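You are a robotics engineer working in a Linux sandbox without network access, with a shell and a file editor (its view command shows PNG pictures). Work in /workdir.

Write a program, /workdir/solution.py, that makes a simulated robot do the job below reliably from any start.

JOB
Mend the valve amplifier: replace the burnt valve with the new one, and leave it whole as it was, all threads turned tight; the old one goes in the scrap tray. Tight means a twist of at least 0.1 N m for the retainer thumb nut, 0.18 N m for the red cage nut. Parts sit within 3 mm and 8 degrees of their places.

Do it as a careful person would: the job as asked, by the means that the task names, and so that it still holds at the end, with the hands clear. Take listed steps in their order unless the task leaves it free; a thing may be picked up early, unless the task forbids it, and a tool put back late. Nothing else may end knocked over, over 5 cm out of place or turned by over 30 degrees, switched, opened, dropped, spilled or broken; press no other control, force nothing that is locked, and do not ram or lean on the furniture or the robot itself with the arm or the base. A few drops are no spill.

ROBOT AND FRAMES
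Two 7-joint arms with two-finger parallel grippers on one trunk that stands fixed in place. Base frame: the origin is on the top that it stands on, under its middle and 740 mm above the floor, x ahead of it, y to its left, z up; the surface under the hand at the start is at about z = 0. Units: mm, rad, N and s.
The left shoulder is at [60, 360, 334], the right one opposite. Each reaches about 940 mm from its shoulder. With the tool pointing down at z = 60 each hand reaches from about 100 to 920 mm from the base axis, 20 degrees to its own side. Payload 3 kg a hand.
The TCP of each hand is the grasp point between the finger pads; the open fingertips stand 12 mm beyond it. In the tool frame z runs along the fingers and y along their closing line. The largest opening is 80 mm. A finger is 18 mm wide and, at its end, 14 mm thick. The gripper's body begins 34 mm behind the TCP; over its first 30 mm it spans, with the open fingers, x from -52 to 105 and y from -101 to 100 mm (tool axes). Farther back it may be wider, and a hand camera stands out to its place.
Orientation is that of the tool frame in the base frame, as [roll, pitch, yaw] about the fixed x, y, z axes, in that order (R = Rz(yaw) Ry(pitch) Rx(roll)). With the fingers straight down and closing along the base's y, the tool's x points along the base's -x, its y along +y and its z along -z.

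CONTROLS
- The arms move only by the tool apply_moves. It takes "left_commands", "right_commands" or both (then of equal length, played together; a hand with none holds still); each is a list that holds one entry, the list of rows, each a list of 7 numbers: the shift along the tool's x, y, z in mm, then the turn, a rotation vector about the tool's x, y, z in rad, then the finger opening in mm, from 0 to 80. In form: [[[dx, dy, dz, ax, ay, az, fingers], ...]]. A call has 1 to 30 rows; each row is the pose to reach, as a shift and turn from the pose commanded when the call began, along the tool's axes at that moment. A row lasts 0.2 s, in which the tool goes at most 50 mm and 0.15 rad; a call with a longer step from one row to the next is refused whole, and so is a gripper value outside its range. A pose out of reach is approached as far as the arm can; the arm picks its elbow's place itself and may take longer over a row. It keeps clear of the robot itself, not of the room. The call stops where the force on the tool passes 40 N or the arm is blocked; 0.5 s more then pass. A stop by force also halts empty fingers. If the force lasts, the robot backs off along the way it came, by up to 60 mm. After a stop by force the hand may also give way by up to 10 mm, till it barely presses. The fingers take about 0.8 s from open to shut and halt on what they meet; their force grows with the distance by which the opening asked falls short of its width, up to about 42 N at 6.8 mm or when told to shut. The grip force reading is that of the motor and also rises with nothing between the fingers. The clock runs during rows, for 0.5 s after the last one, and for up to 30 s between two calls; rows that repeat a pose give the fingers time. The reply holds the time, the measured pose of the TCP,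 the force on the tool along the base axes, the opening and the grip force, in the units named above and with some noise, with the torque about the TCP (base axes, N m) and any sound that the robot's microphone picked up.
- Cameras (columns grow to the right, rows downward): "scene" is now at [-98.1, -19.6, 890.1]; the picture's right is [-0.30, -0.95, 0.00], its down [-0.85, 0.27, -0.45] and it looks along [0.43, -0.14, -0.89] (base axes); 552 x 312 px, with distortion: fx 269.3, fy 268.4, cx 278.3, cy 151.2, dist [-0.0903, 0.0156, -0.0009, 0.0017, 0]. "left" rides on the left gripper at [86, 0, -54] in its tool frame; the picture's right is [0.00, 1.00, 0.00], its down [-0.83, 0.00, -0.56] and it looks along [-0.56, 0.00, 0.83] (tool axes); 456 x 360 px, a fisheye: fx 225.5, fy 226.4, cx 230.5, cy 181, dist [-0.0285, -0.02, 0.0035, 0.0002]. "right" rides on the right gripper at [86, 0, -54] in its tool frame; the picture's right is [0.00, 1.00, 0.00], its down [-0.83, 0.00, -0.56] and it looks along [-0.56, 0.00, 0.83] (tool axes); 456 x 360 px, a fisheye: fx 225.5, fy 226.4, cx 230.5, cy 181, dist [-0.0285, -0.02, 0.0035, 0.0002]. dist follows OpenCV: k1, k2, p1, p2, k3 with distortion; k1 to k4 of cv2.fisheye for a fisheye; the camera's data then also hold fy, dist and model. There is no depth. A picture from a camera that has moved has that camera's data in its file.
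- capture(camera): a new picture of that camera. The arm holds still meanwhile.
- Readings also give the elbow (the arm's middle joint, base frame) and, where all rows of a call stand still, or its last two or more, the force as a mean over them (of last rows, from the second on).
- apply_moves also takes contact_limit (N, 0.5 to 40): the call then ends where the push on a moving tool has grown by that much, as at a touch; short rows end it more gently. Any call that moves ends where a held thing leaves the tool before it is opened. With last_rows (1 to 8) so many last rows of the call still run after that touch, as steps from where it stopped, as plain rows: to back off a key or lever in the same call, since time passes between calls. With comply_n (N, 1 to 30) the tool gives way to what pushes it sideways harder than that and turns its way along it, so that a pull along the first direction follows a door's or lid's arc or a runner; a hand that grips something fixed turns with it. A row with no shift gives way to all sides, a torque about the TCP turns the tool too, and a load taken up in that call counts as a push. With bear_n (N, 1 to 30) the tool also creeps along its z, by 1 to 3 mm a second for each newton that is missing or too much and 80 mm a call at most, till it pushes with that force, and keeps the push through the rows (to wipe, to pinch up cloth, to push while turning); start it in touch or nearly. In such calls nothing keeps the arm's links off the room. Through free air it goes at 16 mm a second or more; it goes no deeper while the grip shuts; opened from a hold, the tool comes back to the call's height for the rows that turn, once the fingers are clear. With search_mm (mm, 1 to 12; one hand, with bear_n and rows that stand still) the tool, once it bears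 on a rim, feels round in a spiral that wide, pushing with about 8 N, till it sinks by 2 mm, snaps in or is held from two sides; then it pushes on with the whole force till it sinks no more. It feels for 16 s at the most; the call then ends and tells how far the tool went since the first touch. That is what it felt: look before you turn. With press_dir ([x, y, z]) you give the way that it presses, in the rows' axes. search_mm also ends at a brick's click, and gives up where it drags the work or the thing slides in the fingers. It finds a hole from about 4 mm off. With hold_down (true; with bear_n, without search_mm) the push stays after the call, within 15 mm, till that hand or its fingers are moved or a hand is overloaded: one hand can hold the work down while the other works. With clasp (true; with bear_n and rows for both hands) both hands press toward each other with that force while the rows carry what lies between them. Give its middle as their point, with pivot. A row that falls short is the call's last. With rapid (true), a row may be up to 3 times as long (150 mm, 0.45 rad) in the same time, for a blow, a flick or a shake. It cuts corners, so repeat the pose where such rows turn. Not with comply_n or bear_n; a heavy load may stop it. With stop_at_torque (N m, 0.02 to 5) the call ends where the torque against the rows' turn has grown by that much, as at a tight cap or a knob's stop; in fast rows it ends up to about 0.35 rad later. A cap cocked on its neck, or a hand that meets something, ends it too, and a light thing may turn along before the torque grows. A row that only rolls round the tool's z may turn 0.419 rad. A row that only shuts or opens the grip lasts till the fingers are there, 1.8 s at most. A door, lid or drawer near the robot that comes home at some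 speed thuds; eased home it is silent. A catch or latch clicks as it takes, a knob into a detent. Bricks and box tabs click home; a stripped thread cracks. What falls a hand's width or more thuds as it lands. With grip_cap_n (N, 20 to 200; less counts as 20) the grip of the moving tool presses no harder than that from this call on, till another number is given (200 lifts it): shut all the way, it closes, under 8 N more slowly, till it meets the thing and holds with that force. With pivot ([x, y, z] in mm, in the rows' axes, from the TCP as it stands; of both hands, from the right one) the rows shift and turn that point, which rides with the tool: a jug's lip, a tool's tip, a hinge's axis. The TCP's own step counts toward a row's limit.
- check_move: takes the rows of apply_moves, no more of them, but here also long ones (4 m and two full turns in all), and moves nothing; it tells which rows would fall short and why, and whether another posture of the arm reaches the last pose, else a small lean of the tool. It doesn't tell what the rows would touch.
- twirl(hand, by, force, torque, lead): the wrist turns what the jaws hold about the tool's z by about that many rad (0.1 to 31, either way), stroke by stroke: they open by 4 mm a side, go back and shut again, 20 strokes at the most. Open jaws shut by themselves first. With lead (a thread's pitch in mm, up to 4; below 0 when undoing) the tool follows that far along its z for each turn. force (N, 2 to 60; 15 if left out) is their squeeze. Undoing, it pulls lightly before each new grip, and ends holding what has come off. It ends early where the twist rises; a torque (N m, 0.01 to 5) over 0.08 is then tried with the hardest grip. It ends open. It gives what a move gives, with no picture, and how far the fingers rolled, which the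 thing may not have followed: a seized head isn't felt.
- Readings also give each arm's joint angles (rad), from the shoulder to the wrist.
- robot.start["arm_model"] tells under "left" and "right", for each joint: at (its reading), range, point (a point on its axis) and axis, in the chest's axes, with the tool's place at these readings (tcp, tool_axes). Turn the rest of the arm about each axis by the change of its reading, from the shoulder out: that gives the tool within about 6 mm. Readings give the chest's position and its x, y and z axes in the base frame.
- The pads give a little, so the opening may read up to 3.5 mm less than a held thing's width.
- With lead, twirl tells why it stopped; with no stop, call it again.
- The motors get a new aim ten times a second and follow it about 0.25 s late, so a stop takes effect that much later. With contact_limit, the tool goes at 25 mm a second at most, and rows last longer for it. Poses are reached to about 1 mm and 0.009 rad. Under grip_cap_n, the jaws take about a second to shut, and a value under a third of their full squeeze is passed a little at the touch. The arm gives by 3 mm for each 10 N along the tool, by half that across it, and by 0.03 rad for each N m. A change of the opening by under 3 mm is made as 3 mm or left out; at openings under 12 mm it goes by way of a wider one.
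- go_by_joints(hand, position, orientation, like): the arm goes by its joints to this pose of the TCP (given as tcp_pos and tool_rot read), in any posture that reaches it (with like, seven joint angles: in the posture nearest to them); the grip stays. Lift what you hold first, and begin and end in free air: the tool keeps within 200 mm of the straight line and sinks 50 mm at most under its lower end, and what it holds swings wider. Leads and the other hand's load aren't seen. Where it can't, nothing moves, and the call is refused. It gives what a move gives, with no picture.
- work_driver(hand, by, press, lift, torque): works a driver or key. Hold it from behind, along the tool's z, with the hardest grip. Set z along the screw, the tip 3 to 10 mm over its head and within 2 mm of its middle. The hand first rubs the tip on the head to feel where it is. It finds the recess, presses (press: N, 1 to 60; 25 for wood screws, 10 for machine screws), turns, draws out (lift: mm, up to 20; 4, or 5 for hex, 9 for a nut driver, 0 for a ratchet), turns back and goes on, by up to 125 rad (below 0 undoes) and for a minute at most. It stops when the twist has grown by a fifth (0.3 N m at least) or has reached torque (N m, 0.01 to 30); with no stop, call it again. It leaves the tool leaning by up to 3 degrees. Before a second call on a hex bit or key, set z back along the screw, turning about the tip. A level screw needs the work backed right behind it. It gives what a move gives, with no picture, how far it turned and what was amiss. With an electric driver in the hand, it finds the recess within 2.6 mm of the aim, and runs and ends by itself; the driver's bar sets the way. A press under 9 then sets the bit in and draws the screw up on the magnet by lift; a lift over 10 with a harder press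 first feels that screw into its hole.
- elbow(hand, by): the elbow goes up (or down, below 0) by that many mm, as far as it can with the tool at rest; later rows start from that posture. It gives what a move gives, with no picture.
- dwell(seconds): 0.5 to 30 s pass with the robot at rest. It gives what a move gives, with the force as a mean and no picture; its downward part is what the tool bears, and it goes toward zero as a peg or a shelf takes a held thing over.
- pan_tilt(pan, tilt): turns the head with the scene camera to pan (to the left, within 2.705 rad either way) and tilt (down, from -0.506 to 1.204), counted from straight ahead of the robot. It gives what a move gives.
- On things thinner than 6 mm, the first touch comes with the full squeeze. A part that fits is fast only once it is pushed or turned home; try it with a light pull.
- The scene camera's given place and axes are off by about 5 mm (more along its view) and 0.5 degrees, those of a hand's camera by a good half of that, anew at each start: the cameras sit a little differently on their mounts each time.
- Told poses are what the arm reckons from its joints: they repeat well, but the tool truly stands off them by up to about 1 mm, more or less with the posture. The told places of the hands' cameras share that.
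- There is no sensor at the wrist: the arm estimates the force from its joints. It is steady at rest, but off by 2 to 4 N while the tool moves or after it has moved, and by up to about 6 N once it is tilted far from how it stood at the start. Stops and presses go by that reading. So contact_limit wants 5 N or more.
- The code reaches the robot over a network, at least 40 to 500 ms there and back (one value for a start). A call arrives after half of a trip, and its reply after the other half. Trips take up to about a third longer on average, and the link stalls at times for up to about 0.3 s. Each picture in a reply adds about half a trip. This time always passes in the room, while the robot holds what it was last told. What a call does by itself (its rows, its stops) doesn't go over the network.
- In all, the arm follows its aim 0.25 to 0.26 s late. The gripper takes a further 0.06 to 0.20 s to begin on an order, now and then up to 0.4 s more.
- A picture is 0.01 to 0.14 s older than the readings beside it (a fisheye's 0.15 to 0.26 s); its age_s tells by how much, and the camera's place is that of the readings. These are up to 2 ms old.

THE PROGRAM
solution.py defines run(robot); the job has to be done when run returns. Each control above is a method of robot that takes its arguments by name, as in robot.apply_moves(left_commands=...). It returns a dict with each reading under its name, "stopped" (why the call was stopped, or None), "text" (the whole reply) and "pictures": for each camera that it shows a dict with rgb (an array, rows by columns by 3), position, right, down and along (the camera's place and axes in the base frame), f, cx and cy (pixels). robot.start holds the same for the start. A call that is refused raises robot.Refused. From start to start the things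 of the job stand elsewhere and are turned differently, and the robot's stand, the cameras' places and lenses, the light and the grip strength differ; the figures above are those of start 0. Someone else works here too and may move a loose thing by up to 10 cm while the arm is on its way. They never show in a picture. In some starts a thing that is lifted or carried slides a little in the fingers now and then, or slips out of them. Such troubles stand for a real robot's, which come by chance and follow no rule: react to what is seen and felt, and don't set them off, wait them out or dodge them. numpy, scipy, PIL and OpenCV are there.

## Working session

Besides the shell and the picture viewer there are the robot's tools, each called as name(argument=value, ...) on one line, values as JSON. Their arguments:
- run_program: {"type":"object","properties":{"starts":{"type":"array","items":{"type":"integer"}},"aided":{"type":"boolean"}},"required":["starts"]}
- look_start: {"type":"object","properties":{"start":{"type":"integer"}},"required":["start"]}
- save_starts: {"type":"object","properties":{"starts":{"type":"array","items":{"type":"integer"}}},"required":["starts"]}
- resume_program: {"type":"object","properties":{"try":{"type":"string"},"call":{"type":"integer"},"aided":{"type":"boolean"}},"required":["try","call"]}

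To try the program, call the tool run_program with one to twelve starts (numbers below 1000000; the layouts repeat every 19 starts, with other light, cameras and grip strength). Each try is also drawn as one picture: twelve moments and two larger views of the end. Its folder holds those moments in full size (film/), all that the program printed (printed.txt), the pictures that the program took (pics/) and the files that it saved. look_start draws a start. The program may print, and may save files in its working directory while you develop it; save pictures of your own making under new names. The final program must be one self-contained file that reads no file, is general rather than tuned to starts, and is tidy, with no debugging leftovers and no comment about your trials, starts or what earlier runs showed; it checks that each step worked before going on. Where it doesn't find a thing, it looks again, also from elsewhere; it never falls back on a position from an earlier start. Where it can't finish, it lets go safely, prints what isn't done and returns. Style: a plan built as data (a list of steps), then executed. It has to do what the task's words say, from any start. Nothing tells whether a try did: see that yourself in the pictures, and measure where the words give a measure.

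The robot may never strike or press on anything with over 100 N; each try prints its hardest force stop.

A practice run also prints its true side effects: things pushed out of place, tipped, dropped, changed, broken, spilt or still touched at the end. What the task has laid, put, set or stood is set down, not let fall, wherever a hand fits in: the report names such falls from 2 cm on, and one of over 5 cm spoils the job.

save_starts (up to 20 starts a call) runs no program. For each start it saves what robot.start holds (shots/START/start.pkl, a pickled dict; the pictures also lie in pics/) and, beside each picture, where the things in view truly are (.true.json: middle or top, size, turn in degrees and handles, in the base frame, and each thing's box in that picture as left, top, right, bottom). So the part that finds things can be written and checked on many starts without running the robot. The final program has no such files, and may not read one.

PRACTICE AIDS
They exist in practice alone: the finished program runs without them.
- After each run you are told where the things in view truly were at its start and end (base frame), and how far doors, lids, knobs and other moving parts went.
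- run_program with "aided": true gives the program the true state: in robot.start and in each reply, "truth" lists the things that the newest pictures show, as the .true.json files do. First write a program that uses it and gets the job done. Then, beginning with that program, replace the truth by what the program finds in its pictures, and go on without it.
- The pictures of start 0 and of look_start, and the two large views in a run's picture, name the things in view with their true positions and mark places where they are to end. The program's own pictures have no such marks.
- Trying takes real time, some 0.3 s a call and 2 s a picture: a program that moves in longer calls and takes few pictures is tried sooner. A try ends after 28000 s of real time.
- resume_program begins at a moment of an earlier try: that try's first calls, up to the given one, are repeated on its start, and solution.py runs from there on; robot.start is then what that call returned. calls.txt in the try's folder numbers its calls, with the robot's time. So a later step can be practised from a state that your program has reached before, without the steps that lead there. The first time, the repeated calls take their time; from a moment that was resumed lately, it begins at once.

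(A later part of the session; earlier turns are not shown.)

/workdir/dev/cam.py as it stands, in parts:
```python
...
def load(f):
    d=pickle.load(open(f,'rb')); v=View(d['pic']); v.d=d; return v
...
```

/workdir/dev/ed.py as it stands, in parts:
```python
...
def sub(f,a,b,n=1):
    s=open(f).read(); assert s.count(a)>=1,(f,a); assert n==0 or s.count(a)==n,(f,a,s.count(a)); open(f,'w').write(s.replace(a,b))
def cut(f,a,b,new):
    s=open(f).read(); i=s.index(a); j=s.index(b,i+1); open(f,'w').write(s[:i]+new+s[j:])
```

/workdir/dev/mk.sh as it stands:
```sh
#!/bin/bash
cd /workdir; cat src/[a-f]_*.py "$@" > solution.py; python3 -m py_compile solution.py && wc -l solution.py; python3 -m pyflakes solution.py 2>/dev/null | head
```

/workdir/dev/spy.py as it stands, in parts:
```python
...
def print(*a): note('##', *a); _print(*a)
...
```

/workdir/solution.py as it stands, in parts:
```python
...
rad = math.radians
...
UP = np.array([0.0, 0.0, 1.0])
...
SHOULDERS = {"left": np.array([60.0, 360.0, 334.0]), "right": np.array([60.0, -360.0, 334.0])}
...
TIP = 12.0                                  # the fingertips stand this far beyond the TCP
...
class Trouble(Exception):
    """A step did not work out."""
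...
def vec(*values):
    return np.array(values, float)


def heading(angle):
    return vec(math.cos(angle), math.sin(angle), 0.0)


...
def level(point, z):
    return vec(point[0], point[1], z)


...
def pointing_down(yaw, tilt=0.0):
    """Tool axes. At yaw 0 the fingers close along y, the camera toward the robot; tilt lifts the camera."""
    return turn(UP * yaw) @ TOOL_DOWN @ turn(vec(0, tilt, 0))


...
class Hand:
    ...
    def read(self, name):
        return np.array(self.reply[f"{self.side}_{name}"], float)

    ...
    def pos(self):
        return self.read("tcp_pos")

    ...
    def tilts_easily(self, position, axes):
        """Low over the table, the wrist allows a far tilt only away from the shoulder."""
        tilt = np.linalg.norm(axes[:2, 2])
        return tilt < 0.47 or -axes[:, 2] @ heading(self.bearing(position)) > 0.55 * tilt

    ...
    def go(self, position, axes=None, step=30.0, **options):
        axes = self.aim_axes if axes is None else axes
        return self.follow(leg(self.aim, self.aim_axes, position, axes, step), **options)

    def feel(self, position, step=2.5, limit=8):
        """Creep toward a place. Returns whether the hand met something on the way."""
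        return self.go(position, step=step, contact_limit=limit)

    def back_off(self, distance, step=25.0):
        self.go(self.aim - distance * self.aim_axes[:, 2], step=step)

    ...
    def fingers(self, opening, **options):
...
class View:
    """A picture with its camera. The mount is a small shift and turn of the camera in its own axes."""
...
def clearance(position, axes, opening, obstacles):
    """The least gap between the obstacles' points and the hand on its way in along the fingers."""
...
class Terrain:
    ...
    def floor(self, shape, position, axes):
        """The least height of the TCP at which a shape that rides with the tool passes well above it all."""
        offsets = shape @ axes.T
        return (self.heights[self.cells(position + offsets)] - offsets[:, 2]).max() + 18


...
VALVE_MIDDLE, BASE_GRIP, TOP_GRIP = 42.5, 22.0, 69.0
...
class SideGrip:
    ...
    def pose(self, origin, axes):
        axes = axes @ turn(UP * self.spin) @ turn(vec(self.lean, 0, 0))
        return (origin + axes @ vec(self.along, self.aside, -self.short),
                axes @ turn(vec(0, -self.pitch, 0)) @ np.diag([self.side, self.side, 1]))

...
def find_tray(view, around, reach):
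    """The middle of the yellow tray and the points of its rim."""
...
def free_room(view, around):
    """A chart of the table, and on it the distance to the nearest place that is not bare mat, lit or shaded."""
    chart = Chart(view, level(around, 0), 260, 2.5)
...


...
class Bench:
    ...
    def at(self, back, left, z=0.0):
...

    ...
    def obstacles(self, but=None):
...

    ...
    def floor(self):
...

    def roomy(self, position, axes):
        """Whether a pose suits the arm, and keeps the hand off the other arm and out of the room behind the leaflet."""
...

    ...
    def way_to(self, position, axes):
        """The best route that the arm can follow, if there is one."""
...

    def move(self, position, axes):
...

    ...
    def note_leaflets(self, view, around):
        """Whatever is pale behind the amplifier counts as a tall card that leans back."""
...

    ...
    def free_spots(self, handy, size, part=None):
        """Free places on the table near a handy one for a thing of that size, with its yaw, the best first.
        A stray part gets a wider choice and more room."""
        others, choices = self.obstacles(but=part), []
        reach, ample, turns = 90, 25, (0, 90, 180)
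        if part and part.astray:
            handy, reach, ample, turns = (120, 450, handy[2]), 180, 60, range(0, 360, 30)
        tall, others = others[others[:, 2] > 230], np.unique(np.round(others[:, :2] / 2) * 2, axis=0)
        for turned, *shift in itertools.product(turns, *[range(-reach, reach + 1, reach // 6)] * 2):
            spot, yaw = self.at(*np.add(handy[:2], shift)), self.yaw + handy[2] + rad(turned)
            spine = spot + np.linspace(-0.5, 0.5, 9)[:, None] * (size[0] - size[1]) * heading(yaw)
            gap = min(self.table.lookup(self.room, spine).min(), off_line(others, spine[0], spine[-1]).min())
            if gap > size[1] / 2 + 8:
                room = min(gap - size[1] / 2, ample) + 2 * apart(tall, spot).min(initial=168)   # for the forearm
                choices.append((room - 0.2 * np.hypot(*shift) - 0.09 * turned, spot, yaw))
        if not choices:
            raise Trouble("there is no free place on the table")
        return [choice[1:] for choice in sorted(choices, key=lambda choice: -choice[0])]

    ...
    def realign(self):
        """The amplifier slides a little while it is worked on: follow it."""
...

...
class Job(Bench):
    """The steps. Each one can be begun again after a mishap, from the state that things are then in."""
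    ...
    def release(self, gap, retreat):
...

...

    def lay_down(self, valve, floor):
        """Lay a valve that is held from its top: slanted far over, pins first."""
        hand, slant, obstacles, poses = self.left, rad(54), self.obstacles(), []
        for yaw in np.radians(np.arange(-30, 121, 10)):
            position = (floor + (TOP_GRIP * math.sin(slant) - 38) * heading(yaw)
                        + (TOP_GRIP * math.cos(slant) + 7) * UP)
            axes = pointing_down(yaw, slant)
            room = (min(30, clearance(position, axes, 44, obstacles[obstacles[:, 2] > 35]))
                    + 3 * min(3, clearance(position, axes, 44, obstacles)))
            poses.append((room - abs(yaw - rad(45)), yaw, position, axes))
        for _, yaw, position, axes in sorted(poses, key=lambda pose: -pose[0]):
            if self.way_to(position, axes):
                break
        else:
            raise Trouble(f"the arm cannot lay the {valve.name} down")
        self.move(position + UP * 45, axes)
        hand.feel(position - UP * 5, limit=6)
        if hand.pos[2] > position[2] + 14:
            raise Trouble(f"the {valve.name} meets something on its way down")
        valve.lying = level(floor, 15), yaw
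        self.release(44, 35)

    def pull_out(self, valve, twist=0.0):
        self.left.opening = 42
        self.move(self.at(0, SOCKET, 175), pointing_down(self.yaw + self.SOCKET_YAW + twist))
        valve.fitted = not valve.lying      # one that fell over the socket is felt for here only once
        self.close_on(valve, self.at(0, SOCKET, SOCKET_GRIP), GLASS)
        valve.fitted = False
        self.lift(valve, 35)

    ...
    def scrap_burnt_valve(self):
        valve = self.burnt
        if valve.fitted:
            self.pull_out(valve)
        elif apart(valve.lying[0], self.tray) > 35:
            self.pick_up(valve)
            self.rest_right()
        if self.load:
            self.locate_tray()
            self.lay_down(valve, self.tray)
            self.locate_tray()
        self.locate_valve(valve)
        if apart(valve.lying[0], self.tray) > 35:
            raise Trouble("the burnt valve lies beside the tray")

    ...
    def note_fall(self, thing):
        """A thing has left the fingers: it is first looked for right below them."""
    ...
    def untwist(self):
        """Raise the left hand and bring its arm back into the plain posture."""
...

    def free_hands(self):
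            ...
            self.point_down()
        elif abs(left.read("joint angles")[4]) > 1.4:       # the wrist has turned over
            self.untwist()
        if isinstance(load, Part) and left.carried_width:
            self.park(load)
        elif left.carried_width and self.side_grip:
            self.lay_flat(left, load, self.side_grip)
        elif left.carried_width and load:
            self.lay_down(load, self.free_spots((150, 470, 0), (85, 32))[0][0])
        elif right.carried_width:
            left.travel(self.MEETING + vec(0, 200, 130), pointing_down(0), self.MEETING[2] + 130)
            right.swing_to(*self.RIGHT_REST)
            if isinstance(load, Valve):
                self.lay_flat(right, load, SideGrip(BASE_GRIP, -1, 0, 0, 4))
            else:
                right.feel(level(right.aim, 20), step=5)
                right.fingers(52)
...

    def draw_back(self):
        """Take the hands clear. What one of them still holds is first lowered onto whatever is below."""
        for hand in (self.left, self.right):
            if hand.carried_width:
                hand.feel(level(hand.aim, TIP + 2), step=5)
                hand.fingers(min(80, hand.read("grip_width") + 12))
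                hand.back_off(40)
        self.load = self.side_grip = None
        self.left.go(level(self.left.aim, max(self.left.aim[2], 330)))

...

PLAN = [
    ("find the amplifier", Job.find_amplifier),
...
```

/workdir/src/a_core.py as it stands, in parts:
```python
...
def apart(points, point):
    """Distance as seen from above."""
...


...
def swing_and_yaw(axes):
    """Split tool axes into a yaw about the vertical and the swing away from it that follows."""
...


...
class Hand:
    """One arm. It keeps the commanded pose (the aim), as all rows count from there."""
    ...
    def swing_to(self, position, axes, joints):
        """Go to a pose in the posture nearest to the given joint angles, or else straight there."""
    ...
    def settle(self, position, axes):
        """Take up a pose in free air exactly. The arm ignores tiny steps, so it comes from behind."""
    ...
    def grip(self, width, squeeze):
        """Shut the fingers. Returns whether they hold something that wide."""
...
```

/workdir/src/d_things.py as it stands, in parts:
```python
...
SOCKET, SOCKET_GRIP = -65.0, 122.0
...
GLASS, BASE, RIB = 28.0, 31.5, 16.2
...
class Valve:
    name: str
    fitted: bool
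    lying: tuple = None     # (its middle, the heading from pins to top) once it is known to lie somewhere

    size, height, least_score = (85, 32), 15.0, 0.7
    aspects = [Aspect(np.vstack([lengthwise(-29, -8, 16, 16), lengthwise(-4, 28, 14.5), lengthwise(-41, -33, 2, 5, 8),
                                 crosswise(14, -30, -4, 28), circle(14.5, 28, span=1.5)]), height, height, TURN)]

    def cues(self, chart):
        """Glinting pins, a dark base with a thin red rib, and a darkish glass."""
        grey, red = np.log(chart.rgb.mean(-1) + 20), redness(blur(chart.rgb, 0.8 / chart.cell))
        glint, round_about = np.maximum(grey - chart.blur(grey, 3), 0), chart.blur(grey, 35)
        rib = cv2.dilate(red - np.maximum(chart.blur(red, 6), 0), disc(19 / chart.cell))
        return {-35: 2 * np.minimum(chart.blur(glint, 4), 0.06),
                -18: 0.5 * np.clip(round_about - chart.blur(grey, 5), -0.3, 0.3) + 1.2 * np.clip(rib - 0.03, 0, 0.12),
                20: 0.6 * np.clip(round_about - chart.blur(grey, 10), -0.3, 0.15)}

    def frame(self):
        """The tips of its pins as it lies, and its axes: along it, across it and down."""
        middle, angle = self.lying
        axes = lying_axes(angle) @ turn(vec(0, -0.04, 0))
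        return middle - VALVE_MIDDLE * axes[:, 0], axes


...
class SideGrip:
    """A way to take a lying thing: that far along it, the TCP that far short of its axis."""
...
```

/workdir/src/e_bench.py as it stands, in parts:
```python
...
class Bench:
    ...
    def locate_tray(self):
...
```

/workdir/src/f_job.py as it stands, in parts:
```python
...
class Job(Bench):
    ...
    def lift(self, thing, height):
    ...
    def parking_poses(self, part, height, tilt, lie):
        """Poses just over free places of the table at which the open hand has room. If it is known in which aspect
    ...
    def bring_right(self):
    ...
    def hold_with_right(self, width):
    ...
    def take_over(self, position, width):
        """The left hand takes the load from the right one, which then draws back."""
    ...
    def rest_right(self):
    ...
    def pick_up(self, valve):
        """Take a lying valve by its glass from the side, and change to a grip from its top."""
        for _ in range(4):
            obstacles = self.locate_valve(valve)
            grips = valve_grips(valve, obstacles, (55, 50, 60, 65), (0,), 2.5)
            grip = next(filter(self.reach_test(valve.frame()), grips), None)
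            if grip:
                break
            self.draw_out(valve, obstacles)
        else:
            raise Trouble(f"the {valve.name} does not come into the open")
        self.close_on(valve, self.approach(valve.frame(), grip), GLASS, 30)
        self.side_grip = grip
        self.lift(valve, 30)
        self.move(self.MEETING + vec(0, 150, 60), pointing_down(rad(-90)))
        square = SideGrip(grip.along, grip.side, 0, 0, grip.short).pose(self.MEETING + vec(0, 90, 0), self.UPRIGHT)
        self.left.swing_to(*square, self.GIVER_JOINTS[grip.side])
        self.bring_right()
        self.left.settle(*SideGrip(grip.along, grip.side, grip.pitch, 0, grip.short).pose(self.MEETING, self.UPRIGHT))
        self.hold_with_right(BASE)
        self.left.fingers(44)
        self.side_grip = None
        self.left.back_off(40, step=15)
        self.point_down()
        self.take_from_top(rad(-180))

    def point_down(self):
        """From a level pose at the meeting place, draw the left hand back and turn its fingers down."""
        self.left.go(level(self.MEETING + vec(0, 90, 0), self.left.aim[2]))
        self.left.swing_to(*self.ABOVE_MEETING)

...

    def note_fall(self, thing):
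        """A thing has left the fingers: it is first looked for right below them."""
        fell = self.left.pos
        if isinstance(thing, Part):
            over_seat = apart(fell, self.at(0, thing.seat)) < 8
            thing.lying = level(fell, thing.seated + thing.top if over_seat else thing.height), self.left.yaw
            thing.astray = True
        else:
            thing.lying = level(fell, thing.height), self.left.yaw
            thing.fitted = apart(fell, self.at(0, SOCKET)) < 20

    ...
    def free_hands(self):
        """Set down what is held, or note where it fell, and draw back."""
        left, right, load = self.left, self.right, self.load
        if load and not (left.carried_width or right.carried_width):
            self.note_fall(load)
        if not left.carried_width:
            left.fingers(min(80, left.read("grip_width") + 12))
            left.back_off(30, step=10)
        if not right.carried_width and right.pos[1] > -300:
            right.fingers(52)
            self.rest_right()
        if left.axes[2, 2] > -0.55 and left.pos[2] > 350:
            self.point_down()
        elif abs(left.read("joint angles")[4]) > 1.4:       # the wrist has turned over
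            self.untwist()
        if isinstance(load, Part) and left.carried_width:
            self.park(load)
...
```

```bash
cd /workdir; cat > dev/t70.py <<'E'
import sys,pickle,json,glob; sys.path.insert(0,'/workdir')
from solution import *
from PIL import Image
class R: start=pickle.load(open('/workdir/shots/0/start.pkl','rb'))
def pics(s):
    fs=sorted(glob.glob(f'/workdir/runs/043_start{s}/pics/*_left.json'),key=lambda f:int(f.split('/')[-1].split('_')[0]))
    out=[]
    for f in fs:
        j=json.load(open(f)); j['rgb']=np.array(Image.open(f[:-4]+'png').convert('RGB')); j['n']=f.split('/')[-1][:-10]; out.append(j)
    return out
def job149():
    J=Job(R); J.post=vec(254,62,0); J.yaw=0.0
    P=pics(149); hi=[p for p in P if 450<p['position'][2]<470][:2]
    for p,side in zip(hi,(J.at(110,-250),J.at(140,370))): v=View(p); J.note_leaflets(v,side)
    J.table,J.room=free_room(v,J.at(150,460))
    t=[p for p in P if 370<p['position'][2]<390][0]
    J.tray,J.tray_rim=find_tray(View(t),vec(406,313,4),100)
    for n,(x,y,yaw) in {'cage':(491,598,0),'retainer':(459,446,-90),'red cage nut':(384,535,0),'outer thumb nut':(397,430,0),'inner thumb nut':(523,444,0)}.items():
        p=J.parts[n]; p.lying=(vec(x,y,p.height),rad(yaw))
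    J.burnt.fitted=False; J.burnt.lying=(vec(406,304,19),rad(90)); J.load=J.new; J.left.opening=0
    return J
if __name__=='__main__':
    J=job149(); floor=J.free_spots((150,470,0),(85,32))[0][0]; print(floor)
    ob=J.obstacles(); slant=rad(54)
    for yaw in np.radians(np.arange(-30,121,10)):
        position=(floor+(TOP_GRIP*math.sin(slant)-38)*heading(yaw)+(TOP_GRIP*math.cos(slant)+7)*UP); axes=pointing_down(yaw,slant)
        print(round(math.degrees(yaw)),round(clearance(position,axes,44,ob[ob[:,2]>35]),1),round(clearance(position,axes,44,ob),1),J.roomy(position,axes),round(J.floor()(position,axes)-position[2]))
    P=pics(149)[-3:]
    W=Image.new('RGB',(456*3,360))
    for i,p in enumerate(P): W.paste(Image.fromarray(p['rgb']),(456*i,0)); print(p['n'],p['position'],p['right'])
    W.save('/workdir/dev/v149.png')
E
python3 dev/t70.py
```

```text
[464. 532.   0.]
-30 0.0 0.0 False 120
-20 0.0 0.0 False 120
-10 0.0 0.0 False 120
0 0.0 0.0 False 99
10 0.0 0.0 False 99
20 0.0 0.0 False 99
30 0.0 0.0 False 99
40 0.0 0.0 False 99
50 0.0 0.0 False 99
60 0.0 0.0 False 99
70 0.0 0.0 True 99
80 0.0 0.0 True 99
90 0.0 0.0 True 99
100 0.0 0.0 True 99
110 0.0 0.0 True 99
120 0.0 0.0 True 99
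366 [152.2, -156.4, 210.7] [0.9837, 0.1796, 0.0042]
369 [173.3, -115.0, 210.7] [0.9732, 0.23, 0.0047]
407 [536.8, -0.3, 523.1] [0.0009, -1.0, 0.0022]
```

View /workdir/dev/v149.png

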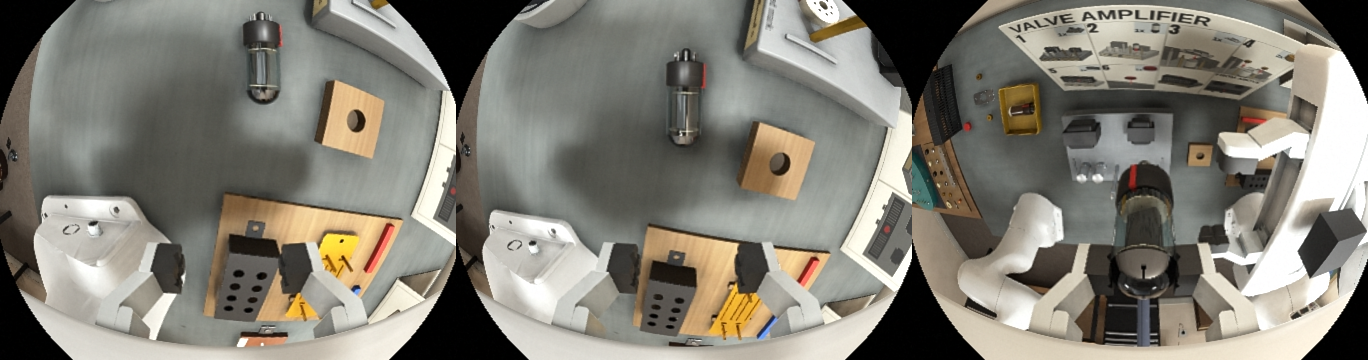

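```bash
cd /workdir; ls runs/040_start130 | grep -v pkl; grep -rh --include=*.txt --include=*.log -i "sank" runs/03*_* runs/040_* 2>/dev/null | cut -c1-300 | sed 's/^ *[0-9]* *//' | head -40
```

```text
calls.txt
film
film.png
log.txt
pics
printed.txt
solution.py
t626 fit_new_valve.plug_in.lower_onto L [303.6, -53.1, 124.2] yaw -52 tilt 1 F [-0.8, 2.1, 4.1] Tz -0.22 w 27.8 37.2 {'bear_n': 10, 'search_mm': 4} STOP stopped in row 3 (left hand): it sank and bears again, or is held from two sides; the commanded pose is now th 
TEXT left joints allow a turn about the tool's z of: [4.538, -1.92] | the left tool went since the first touch: [-2.0, -0.5, -11.7] | stopped in row 3 (left hand): it sank and bears again, or is held from two sides; the commanded pose is now the measured one
t666 put_back.lower_onto L [302.5, -53.0, 148.8] yaw -90 tilt 0 F [-1.6, 0.5, 2.8] Tz -0.21 w 35.0 37.3 {'bear_n': 7, 'search_mm': 4} STOP stopped in row 3 (left hand): it sank and bears again, or is held from two sides; the commanded pose is now th 
t711 do_up.start_thread.lower_onto L [302.0, -83.8, 158.7] yaw 33 tilt 0 F [-1.7, -0.4, 2.2] Tz -0.08 w 16.1 36.9 {'bear_n': 6, 'search_mm': 4} STOP stopped in row 3 (left hand): it sank and bears again, or is held from two sides; the commanded pose is now th 
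t847 do_up.start_thread.lower_onto L [251.3, -133.9, 159.6] yaw 26 tilt 0 F [-0.7, -0.2, 1.6] Tz 0.26 w 16.0 39.7 {'bear_n': 6, 'search_mm': 4} STOP stopped in row 3 (left hand): it sank and bears again, or is held from two sides; the commanded pose is now th 
TEXT left joints allow a turn about the tool's z of: [5.934, -0.349] | the left tool went since the first touch: [-3.1, -0.3, -7.2] | stopped in row 3 (left hand): it sank and bears again, or is held from two sides; the commanded pose is now the measured one
t1126 do_up.start_thread.lower_onto L [251.4, -70.4, 159.7] yaw -34 tilt 0 F [-0.6, 0.8, -0.3] Tz 0.24 w 16.0 39.9 {'bear_n': 6, 'search_mm': 4} STOP stopped in row 3 (left hand): it sank and bears again, or is held from two sides; the commanded pose is now th 
t771 put_back.lower_onto L [253.5, -102.1, 152.9] yaw -90 tilt 0 F [0.3, -0.2, 1.4] Tz 0.05 w 34.8 37.3 {'bear_n': 7, 'search_mm': 4} STOP stopped in row 3 (left hand): it sank and bears again, or is held from two sides; the commanded pose is now th 
TEXT left joints allow a turn about the tool's z of: [4.014, -2.443] | the left tool went since the first touch: [-0.9, 0.9, -13.7] | stopped in row 3 (left hand): it sank and bears again, or is held from two sides; the commanded pose is now the measured one
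t821 do_up.start_thread.lower_onto L [254.2, -133.1, 159.0] yaw 25 tilt 0 F [0.2, -1.2, 2.3] Tz 0.04 w 16.3 38.7 {'bear_n': 6, 'search_mm': 4} STOP stopped in row 3 (left hand): it sank and bears again, or is held from two sides; the commanded pose is now th 
t770 do_up.start_thread.lower_onto L [251.7, 16.8, 160.3] yaw 33 tilt 0 F [0.5, 1.5, 0.8] Tz 0.01 w 15.8 38.0 {'bear_n': 6, 'search_mm': 4} STOP stopped in row 3 (left hand): it sank and bears again, or is held from two sides; the commanded pose is now th 
TEXT left joints allow a turn about the tool's z of: [5.236, -1.222] | the left tool went since the first touch: [-0.4, 0.0, 0.0] | stopped in row 3 (left hand): it sank and bears again, or is held from two sides; the commanded pose is now the measured one
t827 put_back.lower_onto L [253.7, -101.7, 148.3] yaw -90 tilt 0 F [-0.7, -0.4, -1.0] Tz 0.14 w 35.0 43.5 q [0.9, 0.2, 0.2, 2.4, -0.1, 0.6, -0.3] ez632 {'bear_n': 7, 'search_mm': 4} STOP stopped in row 3 (left hand): it sank and bears again, or is held from two sides; the commanded pose is now t
TEXT left joints allow a turn about the tool's z of: [4.014, -2.443] | the left tool went since the first touch: [-0.5, 2.3, -14.0] | stopped in row 3 (left hand): it sank and bears again, or is held from two sides; the commanded pose is now the measured one
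t874 do_up.start_thread.lower_onto L [254.3, -133.6, 158.2] yaw 26 tilt 0 F [1.1, 1.6, 1.0] Tz 0.0 w 16.8 44.8 q [1.4, 0.2, -0.2, 2.3, 0.1, 0.6, 1.6] ez625 {'bear_n': 6, 'search_mm': 4} STOP stopped in row 3 (left hand): it sank and bears again, or is held from two sides; the commanded pose is n
t1057 do_up.start_thread.lower_onto L [252.7, -71.0, 158.6] yaw -35 tilt 0 F [-1.6, -1.2, -2.1] Tz 0.1 w 15.8 44.0 q [1.4, 0.1, -0.2, 2.5, 0.0, 0.6, 0.5] ez643 {'bear_n': 6, 'search_mm': 4} STOP stopped in row 3 (left hand): it sank and bears again, or is held from two sides; the commanded pose 
t1313 do_up.start_thread.lower_onto L [253.6, -37.5, 181.9] yaw 29 tilt 1 F [0.2, 1.1, 1.3] Tz -0.09 w 26.4 43.8 q [0.1, -0.1, 1.1, 2.6, 0.2, 0.6, 1.5] ez652 {'bear_n': 6, 'search_mm': 4} STOP stopped in row 3 (left hand): it sank and bears again, or is held from two sides; the commanded pose is
t759 put_back.lower_onto L [302.3, -52.6, 151.6] yaw -90 tilt 0 F [-0.5, -2.4, 0.2] Tz -0.1 w 34.8 39.9 q [0.3, 0.1, 0.7, 2.5, -0.2, 0.6, -0.4] ez638 {'bear_n': 7, 'search_mm': 4} STOP stopped in row 3 (left hand): it sank and bears again, or is held from two sides; the commanded pose is now th 
TEXT left joints allow a turn about the tool's z of: [3.84, -2.443] | the left tool went since the first touch: [-1.6, 1.4, 0.0] | stopped in row 3 (left hand): it sank and bears again, or is held from two sides; the commanded pose is now the measured one
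t793 do_up.start_thread.lower_onto L [303.1, -83.3, 159.1] yaw 33 tilt 0 F [-1.1, 0.4, 1.6] Tz -0.04 w 16.0 41.0 q [0.3, 0.2, 0.8, 2.4, -0.3, 0.6, 1.8] ez630 {'bear_n': 6, 'search_mm': 4} STOP stopped in row 3 (left hand): it sank and bears again, or is held from two sides; the commanded pose is
t1207 do_up.start_thread.lower_onto L [303.1, 12.6, 182.3] yaw 39 tilt 0 F [0.9, -3.4, 1.3] Tz 0.2 w 25.6 41.3 q [-0.1, -0.2, 1.1, 2.6, 0.3, 0.6, 1.4] ez651 {'bear_n': 6, 'search_mm': 4} STOP stopped in row 3 (left hand): it sank and bears again, or is held from two sides; the commanded pose is 
t858 do_up.start_thread.lower_onto L [253.1, 15.8, 158.7] yaw 33 tilt 0 F [-2.0, -1.7, 0.2] Tz 0.11 w 15.8 44.8 q [0.4, -0.2, 0.7, 2.7, 0.2, 0.5, 1.5] ez656 {'bear_n': 6, 'search_mm': 4} STOP stopped in row 3 (left hand): it sank and bears again, or is held from two sides; the commanded pose is 
TEXT left joints allow a turn about the tool's z of: [5.236, -1.222] | the left tool went since the first touch: [0.0, 0.0, 0.0] | stopped in row 3 (left hand): it sank and bears again, or is held from two sides; the commanded pose is now the measured one
t1384 do_up.start_thread.lower_onto L [252.4, 112.0, 181.6] yaw 42 tilt 0 F [0.3, -0.2, 2.1] Tz 0.01 w 25.9 44.7 q [0.3, -0.5, 0.7, 3.0, 0.5, 0.7, 1.3] ez637 {'bear_n': 6, 'search_mm': 4} STOP stopped in row 3 (left hand): it sank and bears again, or is held from two sides; the commanded pose is
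t798 do_up.start_thread.lower_onto L [253.2, -133.8, 158.2] yaw 25 tilt 0 F [-0.2, 0.3, 2.2] Tz 0.18 w 16.0 36.8 q [0.8, 0.2, 0.4, 2.3, -0.2, 0.6, 1.7] ez624 {'bear_n': 6, 'search_mm': 4} STOP stopped in row 3 (left hand): it sank and bears again, or is held from two sides; the commanded pose is
TEXT left joints allow a turn about the tool's z of: [5.934, -0.349] | the left tool went since the first touch: [-1.4, -0.3, -7.2] | stopped in row 3 (left hand): it sank and bears again, or is held from two sides; the commanded pose is now the measured one
t691 do_up.start_thread.lower_onto L [302.2, -84.0, 158.9] yaw 33 tilt 0 F [-0.8, 0.2, 1.6] Tz 0.06 w 16.0 37.9 q [0.3, 0.2, 0.8, 2.4, -0.3, 0.6, 1.8] ez630 {'bear_n': 6, 'search_mm': 4} STOP stopped in row 3 (left hand): it sank and bears again, or is held from two sides; the commanded pose is 
TEXT left joints allow a turn about the tool's z of: [6.109, -0.349] | the left tool went since the first touch: [-2.4, -0.1, -7.2] | stopped in row 3 (left hand): it sank and bears again, or is held from two sides; the commanded pose is now the measured one
t860 do_up.start_thread.lower_onto L [302.4, -21.3, 158.5] yaw -34 tilt 0 F [-1.0, -2.0, 2.3] Tz 0.07 w 16.0 38.0 q [0.3, 0.0, 0.7, 2.6, -0.0, 0.6, 0.4] ez647 {'bear_n': 6, 'search_mm': 4} STOP stopped in row 3 (left hand): it sank and bears again, or is held from two sides; the commanded pose i
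t1096 do_up.start_thread.lower_onto L [303.4, 12.5, 181.5] yaw 39 tilt 0 F [-2.1, -3.6, 0.9] Tz 0.2 w 27.0 38.2 q [-0.1, -0.2, 1.1, 2.6, 0.3, 0.6, 1.4] ez652 {'bear_n': 6, 'search_mm': 4} STOP stopped in row 3 (left hand): it sank and bears again, or is held from two sides; the commanded pose is
t646 fit_new_valve.plug_in.lower_onto L [254.5, -3.8, 126.4] yaw -51 tilt 1 F [1.0, -1.4, 0.5] Tz -0.14 w 28.1 34.8 q [0.4, 0.0, 0.6, 2.7, -0.1, 0.4, 0.2] ez648 {'bear_n': 10, 'search_mm': 4} STOP stopped in row 3 (left hand): it sank and bears again, or is held from two sides; the commanded pos
TEXT left joints allow a turn about the tool's z of: [3.84, -1.745] | the left tool went since the first touch: [0.5, 2.2, -11.5] | stopped in row 3 (left hand): it sank and bears again, or is held from two sides; the commanded pose is now the measured one
t772 put_back.lower_onto L [252.8, -3.2, 154.4] yaw -89 tilt 0 F [1.0, 0.2, -0.8] Tz -0.25 w 34.9 33.9 q [-0.2, -0.2, 1.4, 2.7, 0.5, 0.6, -0.8] ez645 {'bear_n': 7, 'search_mm': 4} STOP stopped in row 3 (left hand): it sank and bears again, or is held from two sides; the commanded pose is now th 
t704 put_back.lower_onto L [303.1, -152.7, 148.8] yaw -90 tilt 0 F [0.1, -0.3, -1.8] Tz -0.17 w 35.2 44.4 q [0.9, 0.3, 0.2, 2.2, -0.1, 0.7, -0.4] ez607 {'bear_n': 7, 'search_mm': 4} STOP stopped in row 3 (left hand): it sank and bears again, or is held from two sides; the commanded pose is now t
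TEXT left joints allow a turn about the tool's z of: [3.84, -2.618] | the left tool went since the first touch: [-0.5, 0.8, -13.5] | stopped in row 3 (left hand): it sank and bears again, or is held from two sides; the commanded pose is now the measured one
t1007 do_up.start_thread.lower_onto L [304.3, -122.3, 161.2] yaw -34 tilt 0 F [-1.0, 2.6, 2.8] Tz -0.21 w 15.6 43.9 q [0.4, 0.3, 0.7, 2.2, -0.3, 0.7, 0.7] ez615 {'bear_n': 6, 'search_mm': 4} STOP stopped in row 3 (left hand): it sank and bears again, or is held from two sides; the commanded pose
t1285 do_up.start_thread.lower_onto L [306.4, -86.0, 184.6] yaw 32 tilt 0 F [-0.3, 1.4, 2.1] Tz -0.21 w 25.3 44.0 q [0.2, 0.2, 0.9, 2.3, -0.2, 0.7, 1.8] ez636 {'bear_n': 6, 'search_mm': 4} STOP stopped in row 3 (left hand): it sank and bears again, or is held from two sides; the commanded pose i
t767 put_back.lower_onto L [253.7, -102.1, 148.1] yaw -90 tilt 0 F [-0.2, 0.0, 1.8] Tz 0.2 w 35.1 40.7 q [1.0, 0.2, 0.2, 2.4, -0.1, 0.6, -0.4] ez632 {'bear_n': 7, 'search_mm': 4} STOP stopped in row 3 (left hand): it sank and bears again, or is held from two sides; the commanded pose is now th 
TEXT left joints allow a turn about the tool's z of: [4.014, -2.443] | the left tool went since the first touch: [-0.9, 0.7, -13.8] | stopped in row 3 (left hand): it sank and bears again, or is held from two sides; the commanded pose is now the measured one
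t985 do_up.start_thread.lower_onto L [253.7, -71.9, 158.8] yaw -34 tilt 0 F [0.2, -1.7, 0.2] Tz 0.16 w 16.9 40.7 q [0.7, 0.1, 0.4, 2.5, -0.1, 0.6, 0.6] ez643 {'bear_n': 6, 'search_mm': 4} STOP stopped in row 3 (left hand): it sank and bears again, or is held from two sides; the commanded pose is
```

```bash
cd /workdir; cp -r src dev/old/src_043; cat > dev/e144.py <<'E'
import sys; sys.path.insert(0,'/workdir/dev')
from ed import *
sub(Eb,'''        A stray part gets a wider choice and more room."""''','''        A stray part or a valve gets a wider choice and more room."""''')
sub(Eb,'''        if part and part.astray:
            handy, reach, ample, turns = (120, 450, handy[2]), 180, 60, range(0, 360, 30)
''','''        if not part or part.astray:
            handy, reach, ample, turns = (120, 450, handy[2]), 180, 60, range(0, 360, 30) if part else (0,)
''')
cut(F,'    def lay_down(self, valve, floor):','    def pull_out(','''    def laying_poses(self, floors):
        """Poses that lay a valve on one of some places, each with its place and yaw, the roomiest first."""
        slant, obstacles, rated = rad(54), self.obstacles(), []
        for floor, yaw in itertools.product(floors, np.radians(np.arange(-30, 121, 10))):
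            position = (floor + (TOP_GRIP * math.sin(slant) - 38) * heading(yaw)
                        + (TOP_GRIP * math.cos(slant) + 7) * UP)
            axes = pointing_down(yaw, slant)
            if self.roomy(position, axes):
                room = (min(30, clearance(position, axes, 44, obstacles[obstacles[:, 2] > 35]))
                        + 3 * min(3, clearance(position, axes, 44, obstacles)))
                rated.append((room - abs(yaw - rad(45)), position, axes, floor, yaw))
        return [pose[1:] for pose in sorted(rated, key=lambda pose: -pose[0])]

    def lay_down(self, valve, floors):
        """Lay a valve that is held from its top: slanted far over, pins first."""
        hand = self.left
        for position, axes, floor, yaw in self.laying_poses(floors)[:40]:
            if self.way_to(position, axes):
                break
        else:
            raise Trouble(f"the arm cannot lay the {valve.name} down")
        self.move(level(position, max(position[2] + 45, self.floor()(position, axes))), axes)
        hand.feel(position + UP * 40, step=5, limit=10)
        hand.feel(position - UP * 5, limit=6)
        if hand.pos[2] > position[2] + 14:
            raise Trouble(f"the {valve.name} meets something on its way down")
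        valve.lying = level(floor, 15), yaw
        self.release(44, 35)

''')
sub(F,'self.lay_down(valve, self.tray)','self.lay_down(valve, [self.tray])')
sub(F,'''self.lay_down(load, self.free_spots((150, 470, 0), (85, 32))[0][0])''',
      '''self.lay_down(load, [spot for spot, _ in self.free_spots((120, 450, 0), (80, 80))[:24]])''')
cut(F,'    def draw_back(self):','PLAN = [','''    def let_go(self):
        """The last resort: lower what a hand still holds onto whatever is below."""
        for hand in (self.left, self.right):
            if hand.carried_width:
                hand.feel(level(hand.aim, TIP + 2), step=5)
                hand.fingers(min(80, hand.read("grip_width") + 12))
                if self.load:
                    self.note_fall(self.load)
                hand.back_off(40)
        self.load = self.side_grip = None

    def draw_back(self):
        self.let_go()
        self.left.go(level(self.left.aim, max(self.left.aim[2], 330)))

    def attempt(self, step, *names):
        """Do a step, and after a mishap do it again. Returns whether it was done."""
        for self.mishaps in range(7):
            try:
                if abs(self.left.read("joint angles")[2]) > 1.15:       # the upper arm has turned over
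                    self.untwist()
                if self.mishaps and self.table:
                    self.realign()
                step(self, *names)
                return True
            except (Trouble, self.robot.Refused) as mishap:
                print(f"Mishap: {mishap}.")
            for recover in (self.free_hands, self.free_hands, self.let_go):
                try:
                    recover()
                    break
                except (Trouble, self.robot.Refused) as mishap:
                    print(f"Mishap while freeing the hands: {mishap}.")
            else:
                break
        return False


''')
E
sed -n 1,30p dev/ed.py; python3 dev/e144.py && dev/mk.sh && awk 'length>120' solution.py; diff dev/clean_043.py solution.py | grep -c .; cat > dev/t71.py <<'E'
import sys,time; sys.path.insert(0,'/workdir/dev')
from t70 import *
J=job149(); t=time.time()
S=[s for s,_ in J.free_spots((120,450,0),(80,80))]; print(len(S),[tuple(np.round(s[:2]).astype(int)) for s in S[:24]])
ob=J.obstacles()
for floors in (S[:24],[J.tray]):
    L=J.laying_poses(floors); print(len(L),time.time()-t)
    for position,axes,floor,yaw in L[:14]:
        print(np.round(floor),round(math.degrees(yaw)),round(clearance(position,axes,44,ob[ob[:,2]>35]),1),round(clearance(position,axes,44,ob),1),round(J.floor()(position,axes)-position[2]),J.left.tilts_easily(position,axes),round(np.linalg.norm(position-280*axes[:,2]-SHOULDERS['left'])))
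E
python3 dev/t71.py
```

```text
A,B,C,D,Eb,F=['/workdir/src/'+x for x in ('a_core.py','b_vis.py','c_room.py','d_things.py','e_bench.py','f_job.py')]
def sub(f,a,b,n=1):
    s=open(f).read(); assert s.count(a)>=1,(f,a); assert n==0 or s.count(a)==n,(f,a,s.count(a)); open(f,'w').write(s.replace(a,b))
def cut(f,a,b,new):
    s=open(f).read(); i=s.index(a); j=s.index(b,i+1); open(f,'w').write(s[:i]+new+s[j:])
1992 solution.py
70
46 [(np.int64(254), np.int64(512)), (np.int64(284), np.int64(482)), (np.int64(254), np.int64(482)), (np.int64(254), np.int64(542)), (np.int64(254), np.int64(452)), (np.int64(284), np.int64(452)), (np.int64(224), np.int64(542)), (np.int64(224), np.int64(512)), (np.int64(284), np.int64(512)), (np.int64(284), np.int64(542)), (np.int64(254), np.int64(422)), (np.int64(284), np.int64(572)), (np.int64(194), np.int64(542)), (np.int64(254), np.int64(572)), (np.int64(314), np.int64(452)), (np.int64(224), np.int64(482)), (np.int64(314), np.int64(482)), (np.int64(224), np.int64(572)), (np.int64(254), np.int64(392)), (np.int64(194), np.int64(572)), (np.int64(284), np.int64(422)), (np.int64(314), np.int64(512)), (np.int64(314), np.int64(572)), (np.int64(224), np.int64(452))]
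380 0.4406700134277344
[194. 572.   0.] 60 31.7 31.7 41 True 510
[194. 542.   0.] 70 43.5 43.5 41 True 481
[254. 392.   0.] 20 33.4 19.6 41 True 456
[194. 572.   0.] 70 50.0 50.0 41 True 507
[224. 542.   0.] 80 36.2 36.2 41 True 486
[224. 512.   0.] 80 31.0 31.0 41 True 460
[194. 542.   0.] 80 50.0 50.0 41 True 474
[224. 572.   0.] 80 41.4 41.4 41 True 512
[254. 392.   0.] 10 50.0 7.6 41 True 457
[194. 572.   0.] 80 50.0 50.0 41 True 501
[224. 542.   0.] 90 50.0 50.0 41 True 473
[224. 512.   0.] 90 50.0 50.0 41 True 446
[254. 422.   0.] 0 47.0 23.3 41 True 459
[194. 542.   0.] 90 50.0 50.0 41 True 463
6 0.48019933700561523
[402. 315.   4.] 90 23.5 17.0 38 False 413
[402. 315.   4.] 60 22.0 4.5 38 False 507
[402. 315.   4.] 80 18.9 16.2 38 False 447
[402. 315.   4.] 100 18.8 12.7 38 False 376
[402. 315.   4.] 70 17.8 11.2 38 False 478
[402. 315.   4.] 110 17.8 5.7 38 False 338
```

```bash
cd /workdir; cat > dev/t72.py <<'E'
import sys,time; sys.path.insert(0,'/workdir/dev')
from t70 import *
def job(s,post,tray):
    J=Job(R); J.post=vec(*post,0); J.yaw=0.0
    P=pics(s); hi=[p for p in P[:16] if p['position'][2]>450][-2:]
    for p,side in zip(hi,(J.at(110,-250),J.at(140,370))): v=View(p); J.note_leaflets(v,side)
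    J.table,J.room=free_room(v,J.at(150,460))
    t=[p for p in P[8:] if 370<p['position'][2]<390][0]
    J.tray,J.tray_rim=find_tray(View(t),vec(*tray,4),100)
    for n in ('red cage nut','cage','outer thumb nut','inner thumb nut','retainer'):
        p=J.parts[n]; J.load=p; pos,ax=next(J.parking_poses(p,p.standing,0,None)); p.lying=(level(pos,p.height),swing_and_yaw(ax)[1])
    J.burnt.fitted=False; J.burnt.lying=(J.tray+UP*15,rad(45)); J.load=J.new; J.left.opening=0
    return J
CASES=((149,(254,62),(406,313)),(143,(304,12),(322,279)),(146,(254,112),(323,374)),(147,(254,-38),(227,199)),(150,(304,-88),(296,155)),(151,(254,-38),(291,238)))
if __name__=='__main__':
  for c in CASES:
    J=job(*c); print(c,{p.name[:5]:tuple(int(v) for v in p.lying[0][:2]) for p in J.parts.values()})
    S=[s for s,_ in J.free_spots((120,450,0),(80,80)) if apart(s,SHOULDERS['left'])>Hand.FOLDED]; print(' ',len(S),[tuple(int(v) for v in s[:2]) for s in S[:24]])
    ob=J.obstacles()
    for position,axes,floor,yaw in J.laying_poses(S[:24])[:4]:
        print('   ',np.round(floor),round(math.degrees(yaw)),round(clearance(position,axes,44,ob[ob[:,2]>35]),1),round(clearance(position,axes,44,ob),1),round(J.floor()(position,axes)-position[2]),J.left.tilts_easily(position,axes),np.round(position-280*axes[:,2]-J.post))
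    for position,axes,floor,yaw in J.laying_poses([J.tray])[:2]:
        print('   tray',round(math.degrees(yaw)),round(clearance(position,axes,44,ob[ob[:,2]>35]),1),round(clearance(position,axes,44,ob),1),round(J.floor()(position,axes)-position[2]))
E
python3 dev/t72.py
```

```text
(149, (254, 62), (406, 313)) {'cage': (504, 602), 'retai': (459, 447), 'red c': (384, 537), 'outer': (397, 447), 'inner': (521, 447)}
  8 [(314, 602), (554, 362), (344, 602), (554, 512), (524, 512), (554, 332), (554, 392), (524, 362)]
    [314. 602.   0.] 110 34.4 34.4 41 False [-24. 770. 212.]
    [314. 602.   0.] 120 48.0 48.0 41 False [-62. 752. 212.]
    [314. 602.   0.] 100 20.2 20.2 59 True [ 18. 781. 212.]
    [344. 602.   0.] 120 18.3 18.3 78 False [-32. 752. 212.]
   tray 90 25.9 17.0 38
   tray 60 24.4 4.5 38
(143, (304, 12), (322, 279)) {'cage': (539, 552), 'retai': (509, 397), 'red c': (434, 487), 'outer': (447, 397), 'inner': (571, 397)}
  15 [(364, 522), (364, 552), (454, 312), (604, 462), (424, 342), (574, 462), (454, 282), (604, 342), (484, 282), (604, 312), (574, 312), (514, 282), (544, 282), (604, 282), (574, 282)]
    [364. 552.   0.] 120 33.1 33.1 41 False [-62. 752. 212.]
    [454. 282.   0.] 120 28.2 16.2 41 False [ 28. 482. 212.]
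    [364. 552.   0.] 110 28.0 28.0 42 False [-24. 770. 212.]
    [454. 312.   0.] 120 21.2 15.4 41 False [ 28. 512. 212.]
   tray 30 50.0 8.0 38
   tray 20 50.0 11.8 38
(146, (254, 112), (323, 374)) {'cage': (489, 652), 'retai': (519, 557), 'red c': (384, 587), 'outer': (382, 497), 'inner': (446, 557)}
  6 [(284, 622), (314, 622), (314, 592), (314, 652), (284, 652), (254, 652)]
    [254. 652.   0.] 100 36.7 36.7 41 True [-42. 781. 212.]
    [284. 652.   0.] 110 39.5 39.5 41 True [-54. 770. 212.]
    [254. 652.   0.] 110 50.0 50.0 41 True [-84. 770. 212.]
    [284. 622.   0.] 120 31.1 31.1 42 False [-92. 722. 212.]
   tray 110 50.0 0.9 38
   tray 80 22.0 3.8 38
(147, (254, -38), (227, 199)) {'cage': (504, 502), 'retai': (459, 347), 'red c': (384, 437), 'outer': (397, 347), 'inner': (521, 347)}
  13 [(554, 232), (404, 232), (374, 232), (524, 232), (434, 232), (464, 232), (494, 232), (554, 262), (404, 262), (554, 412), (524, 412), (524, 262), (554, 292)]
    [374. 232.   0.] 50 19.6 19.6 41 False [277. 457. 212.]
    [404. 232.   0.] 90 12.6 12.6 41 False [150. 514. 212.]
    [374. 232.   0.] 90 12.6 12.6 41 False [120. 514. 212.]
    [434. 232.   0.] 90 12.6 12.6 41 False [180. 514. 212.]
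   tray 10 29.8 7.2 38
   tray 20 43.2 2.0 38
(150, (304, -88), (296, 155)) {'cage': (539, 452), 'retai': (509, 342), 'red c': (434, 387), 'outer': (447, 297), 'inner': (571, 327)}
  12 [(394, 242), (424, 242), (424, 212), (424, 182), (454, 212), (604, 272), (484, 242), (514, 242), (604, 242), (484, 212), (544, 242), (574, 242)]
    [424. 182.   0.] 90 12.6 12.6 41 False [120. 514. 212.]
    [424. 182.   0.] 60 10.5 10.5 232 False [242. 482. 212.]
    [424. 182.   0.] 80 10.8 10.8 41 False [162. 511. 212.]
    [424. 182.   0.] 100 7.8 7.8 41 False [ 78. 511. 212.]
   tray 60 48.7 1.6 38
   tray 70 48.0 1.5 38
(151, (254, -38), (291, 238)) {'cage': (504, 502), 'retai': (459, 377), 'red c': (384, 437), 'outer': (397, 347), 'inner': (521, 377)}
  6 [(554, 322), (554, 292), (434, 262), (524, 292), (464, 262), (494, 262)]
    [494. 262.   0.] 120 0.3 0.3 276 False [118. 512. 212.]
    [434. 262.   0.] 60 0.0 0.0 71 False [302. 512. 212.]
    [434. 262.   0.] 70 0.0 0.0 71 False [264. 530. 212.]
    [464. 262.   0.] 70 0.0 0.0 159 False [294. 530. 212.]
   tray 40 24.1 9.4 38
   tray 70 24.0 16.0 38
```

```bash
cd /workdir; cat > dev/e145.py <<'E'
import sys; sys.path.insert(0,'/workdir/dev')
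from ed import *
sub(D,'''    lying: tuple = None     # (its middle, the heading from pins to top) once it is known to lie somewhere
''','''    lying: tuple = None     # (its middle, the heading from pins to top) once it is known to lie somewhere
    home: tuple = None      # how it lay when it was last picked up, and the grip that took it
''')
sub(F,'''        self.side_grip = grip
        self.lift(valve, 30)
        self.move(self.MEETING + vec(0, 150, 60), pointing_down(rad(-90)))
        square = SideGrip(grip.along, grip.side, 0, 0, grip.short).pose(self.MEETING + vec(0, 90, 0), self.UPRIGHT)
        self.left.swing_to(*square, self.GIVER_JOINTS[grip.side])
        self.bring_right()
        self.left.settle(*SideGrip(grip.along, grip.side, grip.pitch, 0, grip.short).pose(self.MEETING, self.UPRIGHT))
''','''        self.side_grip, valve.home = grip, (valve.lying, grip)
        self.lift(valve, 30)
        self.move(self.MEETING + vec(0, 150, 60), pointing_down(rad(-90)))
        self.point_level(grip)
        self.bring_right()
        self.left.settle(*replace(grip, lean=0).pose(self.MEETING, self.UPRIGHT))
''')
sub(F,'''    def point_down(self):
''','''    def point_level(self, grip):
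        """Turn the left hand's fingers toward the meeting place, as a grip from the side needs them."""
        square = replace(grip, pitch=0, lean=0).pose(self.MEETING + vec(0, 90, 0), self.UPRIGHT)
        self.left.swing_to(*square, self.GIVER_JOINTS[grip.side])

    def point_down(self):
''')
sub(F,'''    def note_fall(self, thing):
''','''    def change_back(self, valve):
        """Change from the grip at a valve's top back to the one that can lay it where it was picked up."""
        hand, (valve.lying, grip) = self.left, valve.home
        if hand.carried_width:
            self.move(self.MEETING + UP * TOP_GRIP, pointing_down(math.pi))
            self.bring_right()
            self.hold_with_right(BASE)
        hand.fingers(44)
        hand.go(level(hand.aim, self.ABOVE_MEETING[0][2]), step=15)
        hand.swing_to(*self.ABOVE_MEETING)
        self.point_level(grip)
        position, axes = replace(grip, lean=0).pose(self.MEETING, self.UPRIGHT)
        hand.go(position - 36 * axes[:, 2], axes)
        self.take_over(position, GLASS)
        self.side_grip = grip

    def note_fall(self, thing):
''')
sub(F,'''            self.note_fall(load)
        if not left.carried_width:
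''','''            self.note_fall(load)
        elif isinstance(load, Valve) and load.home and left.carried_width and not self.side_grip:
            self.change_back(load)
        if not left.carried_width:
''')
sub(F,'''        if hand.carried_width:
            self.move(self.MEETING + UP * TOP_GRIP, pointing_down(math.pi))
            self.bring_right()
            self.hold_with_right(BASE)
''','''        self.move(self.MEETING + UP * TOP_GRIP, pointing_down(math.pi))
        self.bring_right()
        self.hold_with_right(BASE)
''')
sub(F,'''            self.lay_down(load, [spot for spot, _ in self.free_spots((120, 450, 0), (80, 80))[:24]])
''','''            self.lay_down(load, [spot for spot, _ in self.free_spots((120, 450, 0), (80, 80))
                                 if apart(spot, SHOULDERS["left"]) > Hand.FOLDED])
''')
E
python3 dev/e145.py; cat > dev/z_back.py <<'E'


def run(robot):
    job = Job(robot)
    job.attempt(Job.find_amplifier); job.attempt(Job.look_round); job.attempt(Job.find_new_valve)
    count = [0]
    def step(self):
        self.pick_up(self.new)
        print("picked", np.round(self.new.home[0][0]), round(math.degrees(self.new.home[0][1])), self.new.home[1], self.left.reply["t"])
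        count[0] += 1
        if count[0] == 1:
            self.rest_right()
            self.move(self.at(0, SOCKET, 280), pointing_down(self.yaw + self.SOCKET_YAW))
            raise Trouble("test")
        self.rest_right()
        self.locate_tray()
        self.lay_down(self.new, [self.tray])
    print(job.attempt(step), job.left.reply["t"])
    job.attempt(Job.draw_back)
E
dev/mk.sh dev/z_back.py; awk 'length>120' src/*.py
```

```text
2034 solution.py
```

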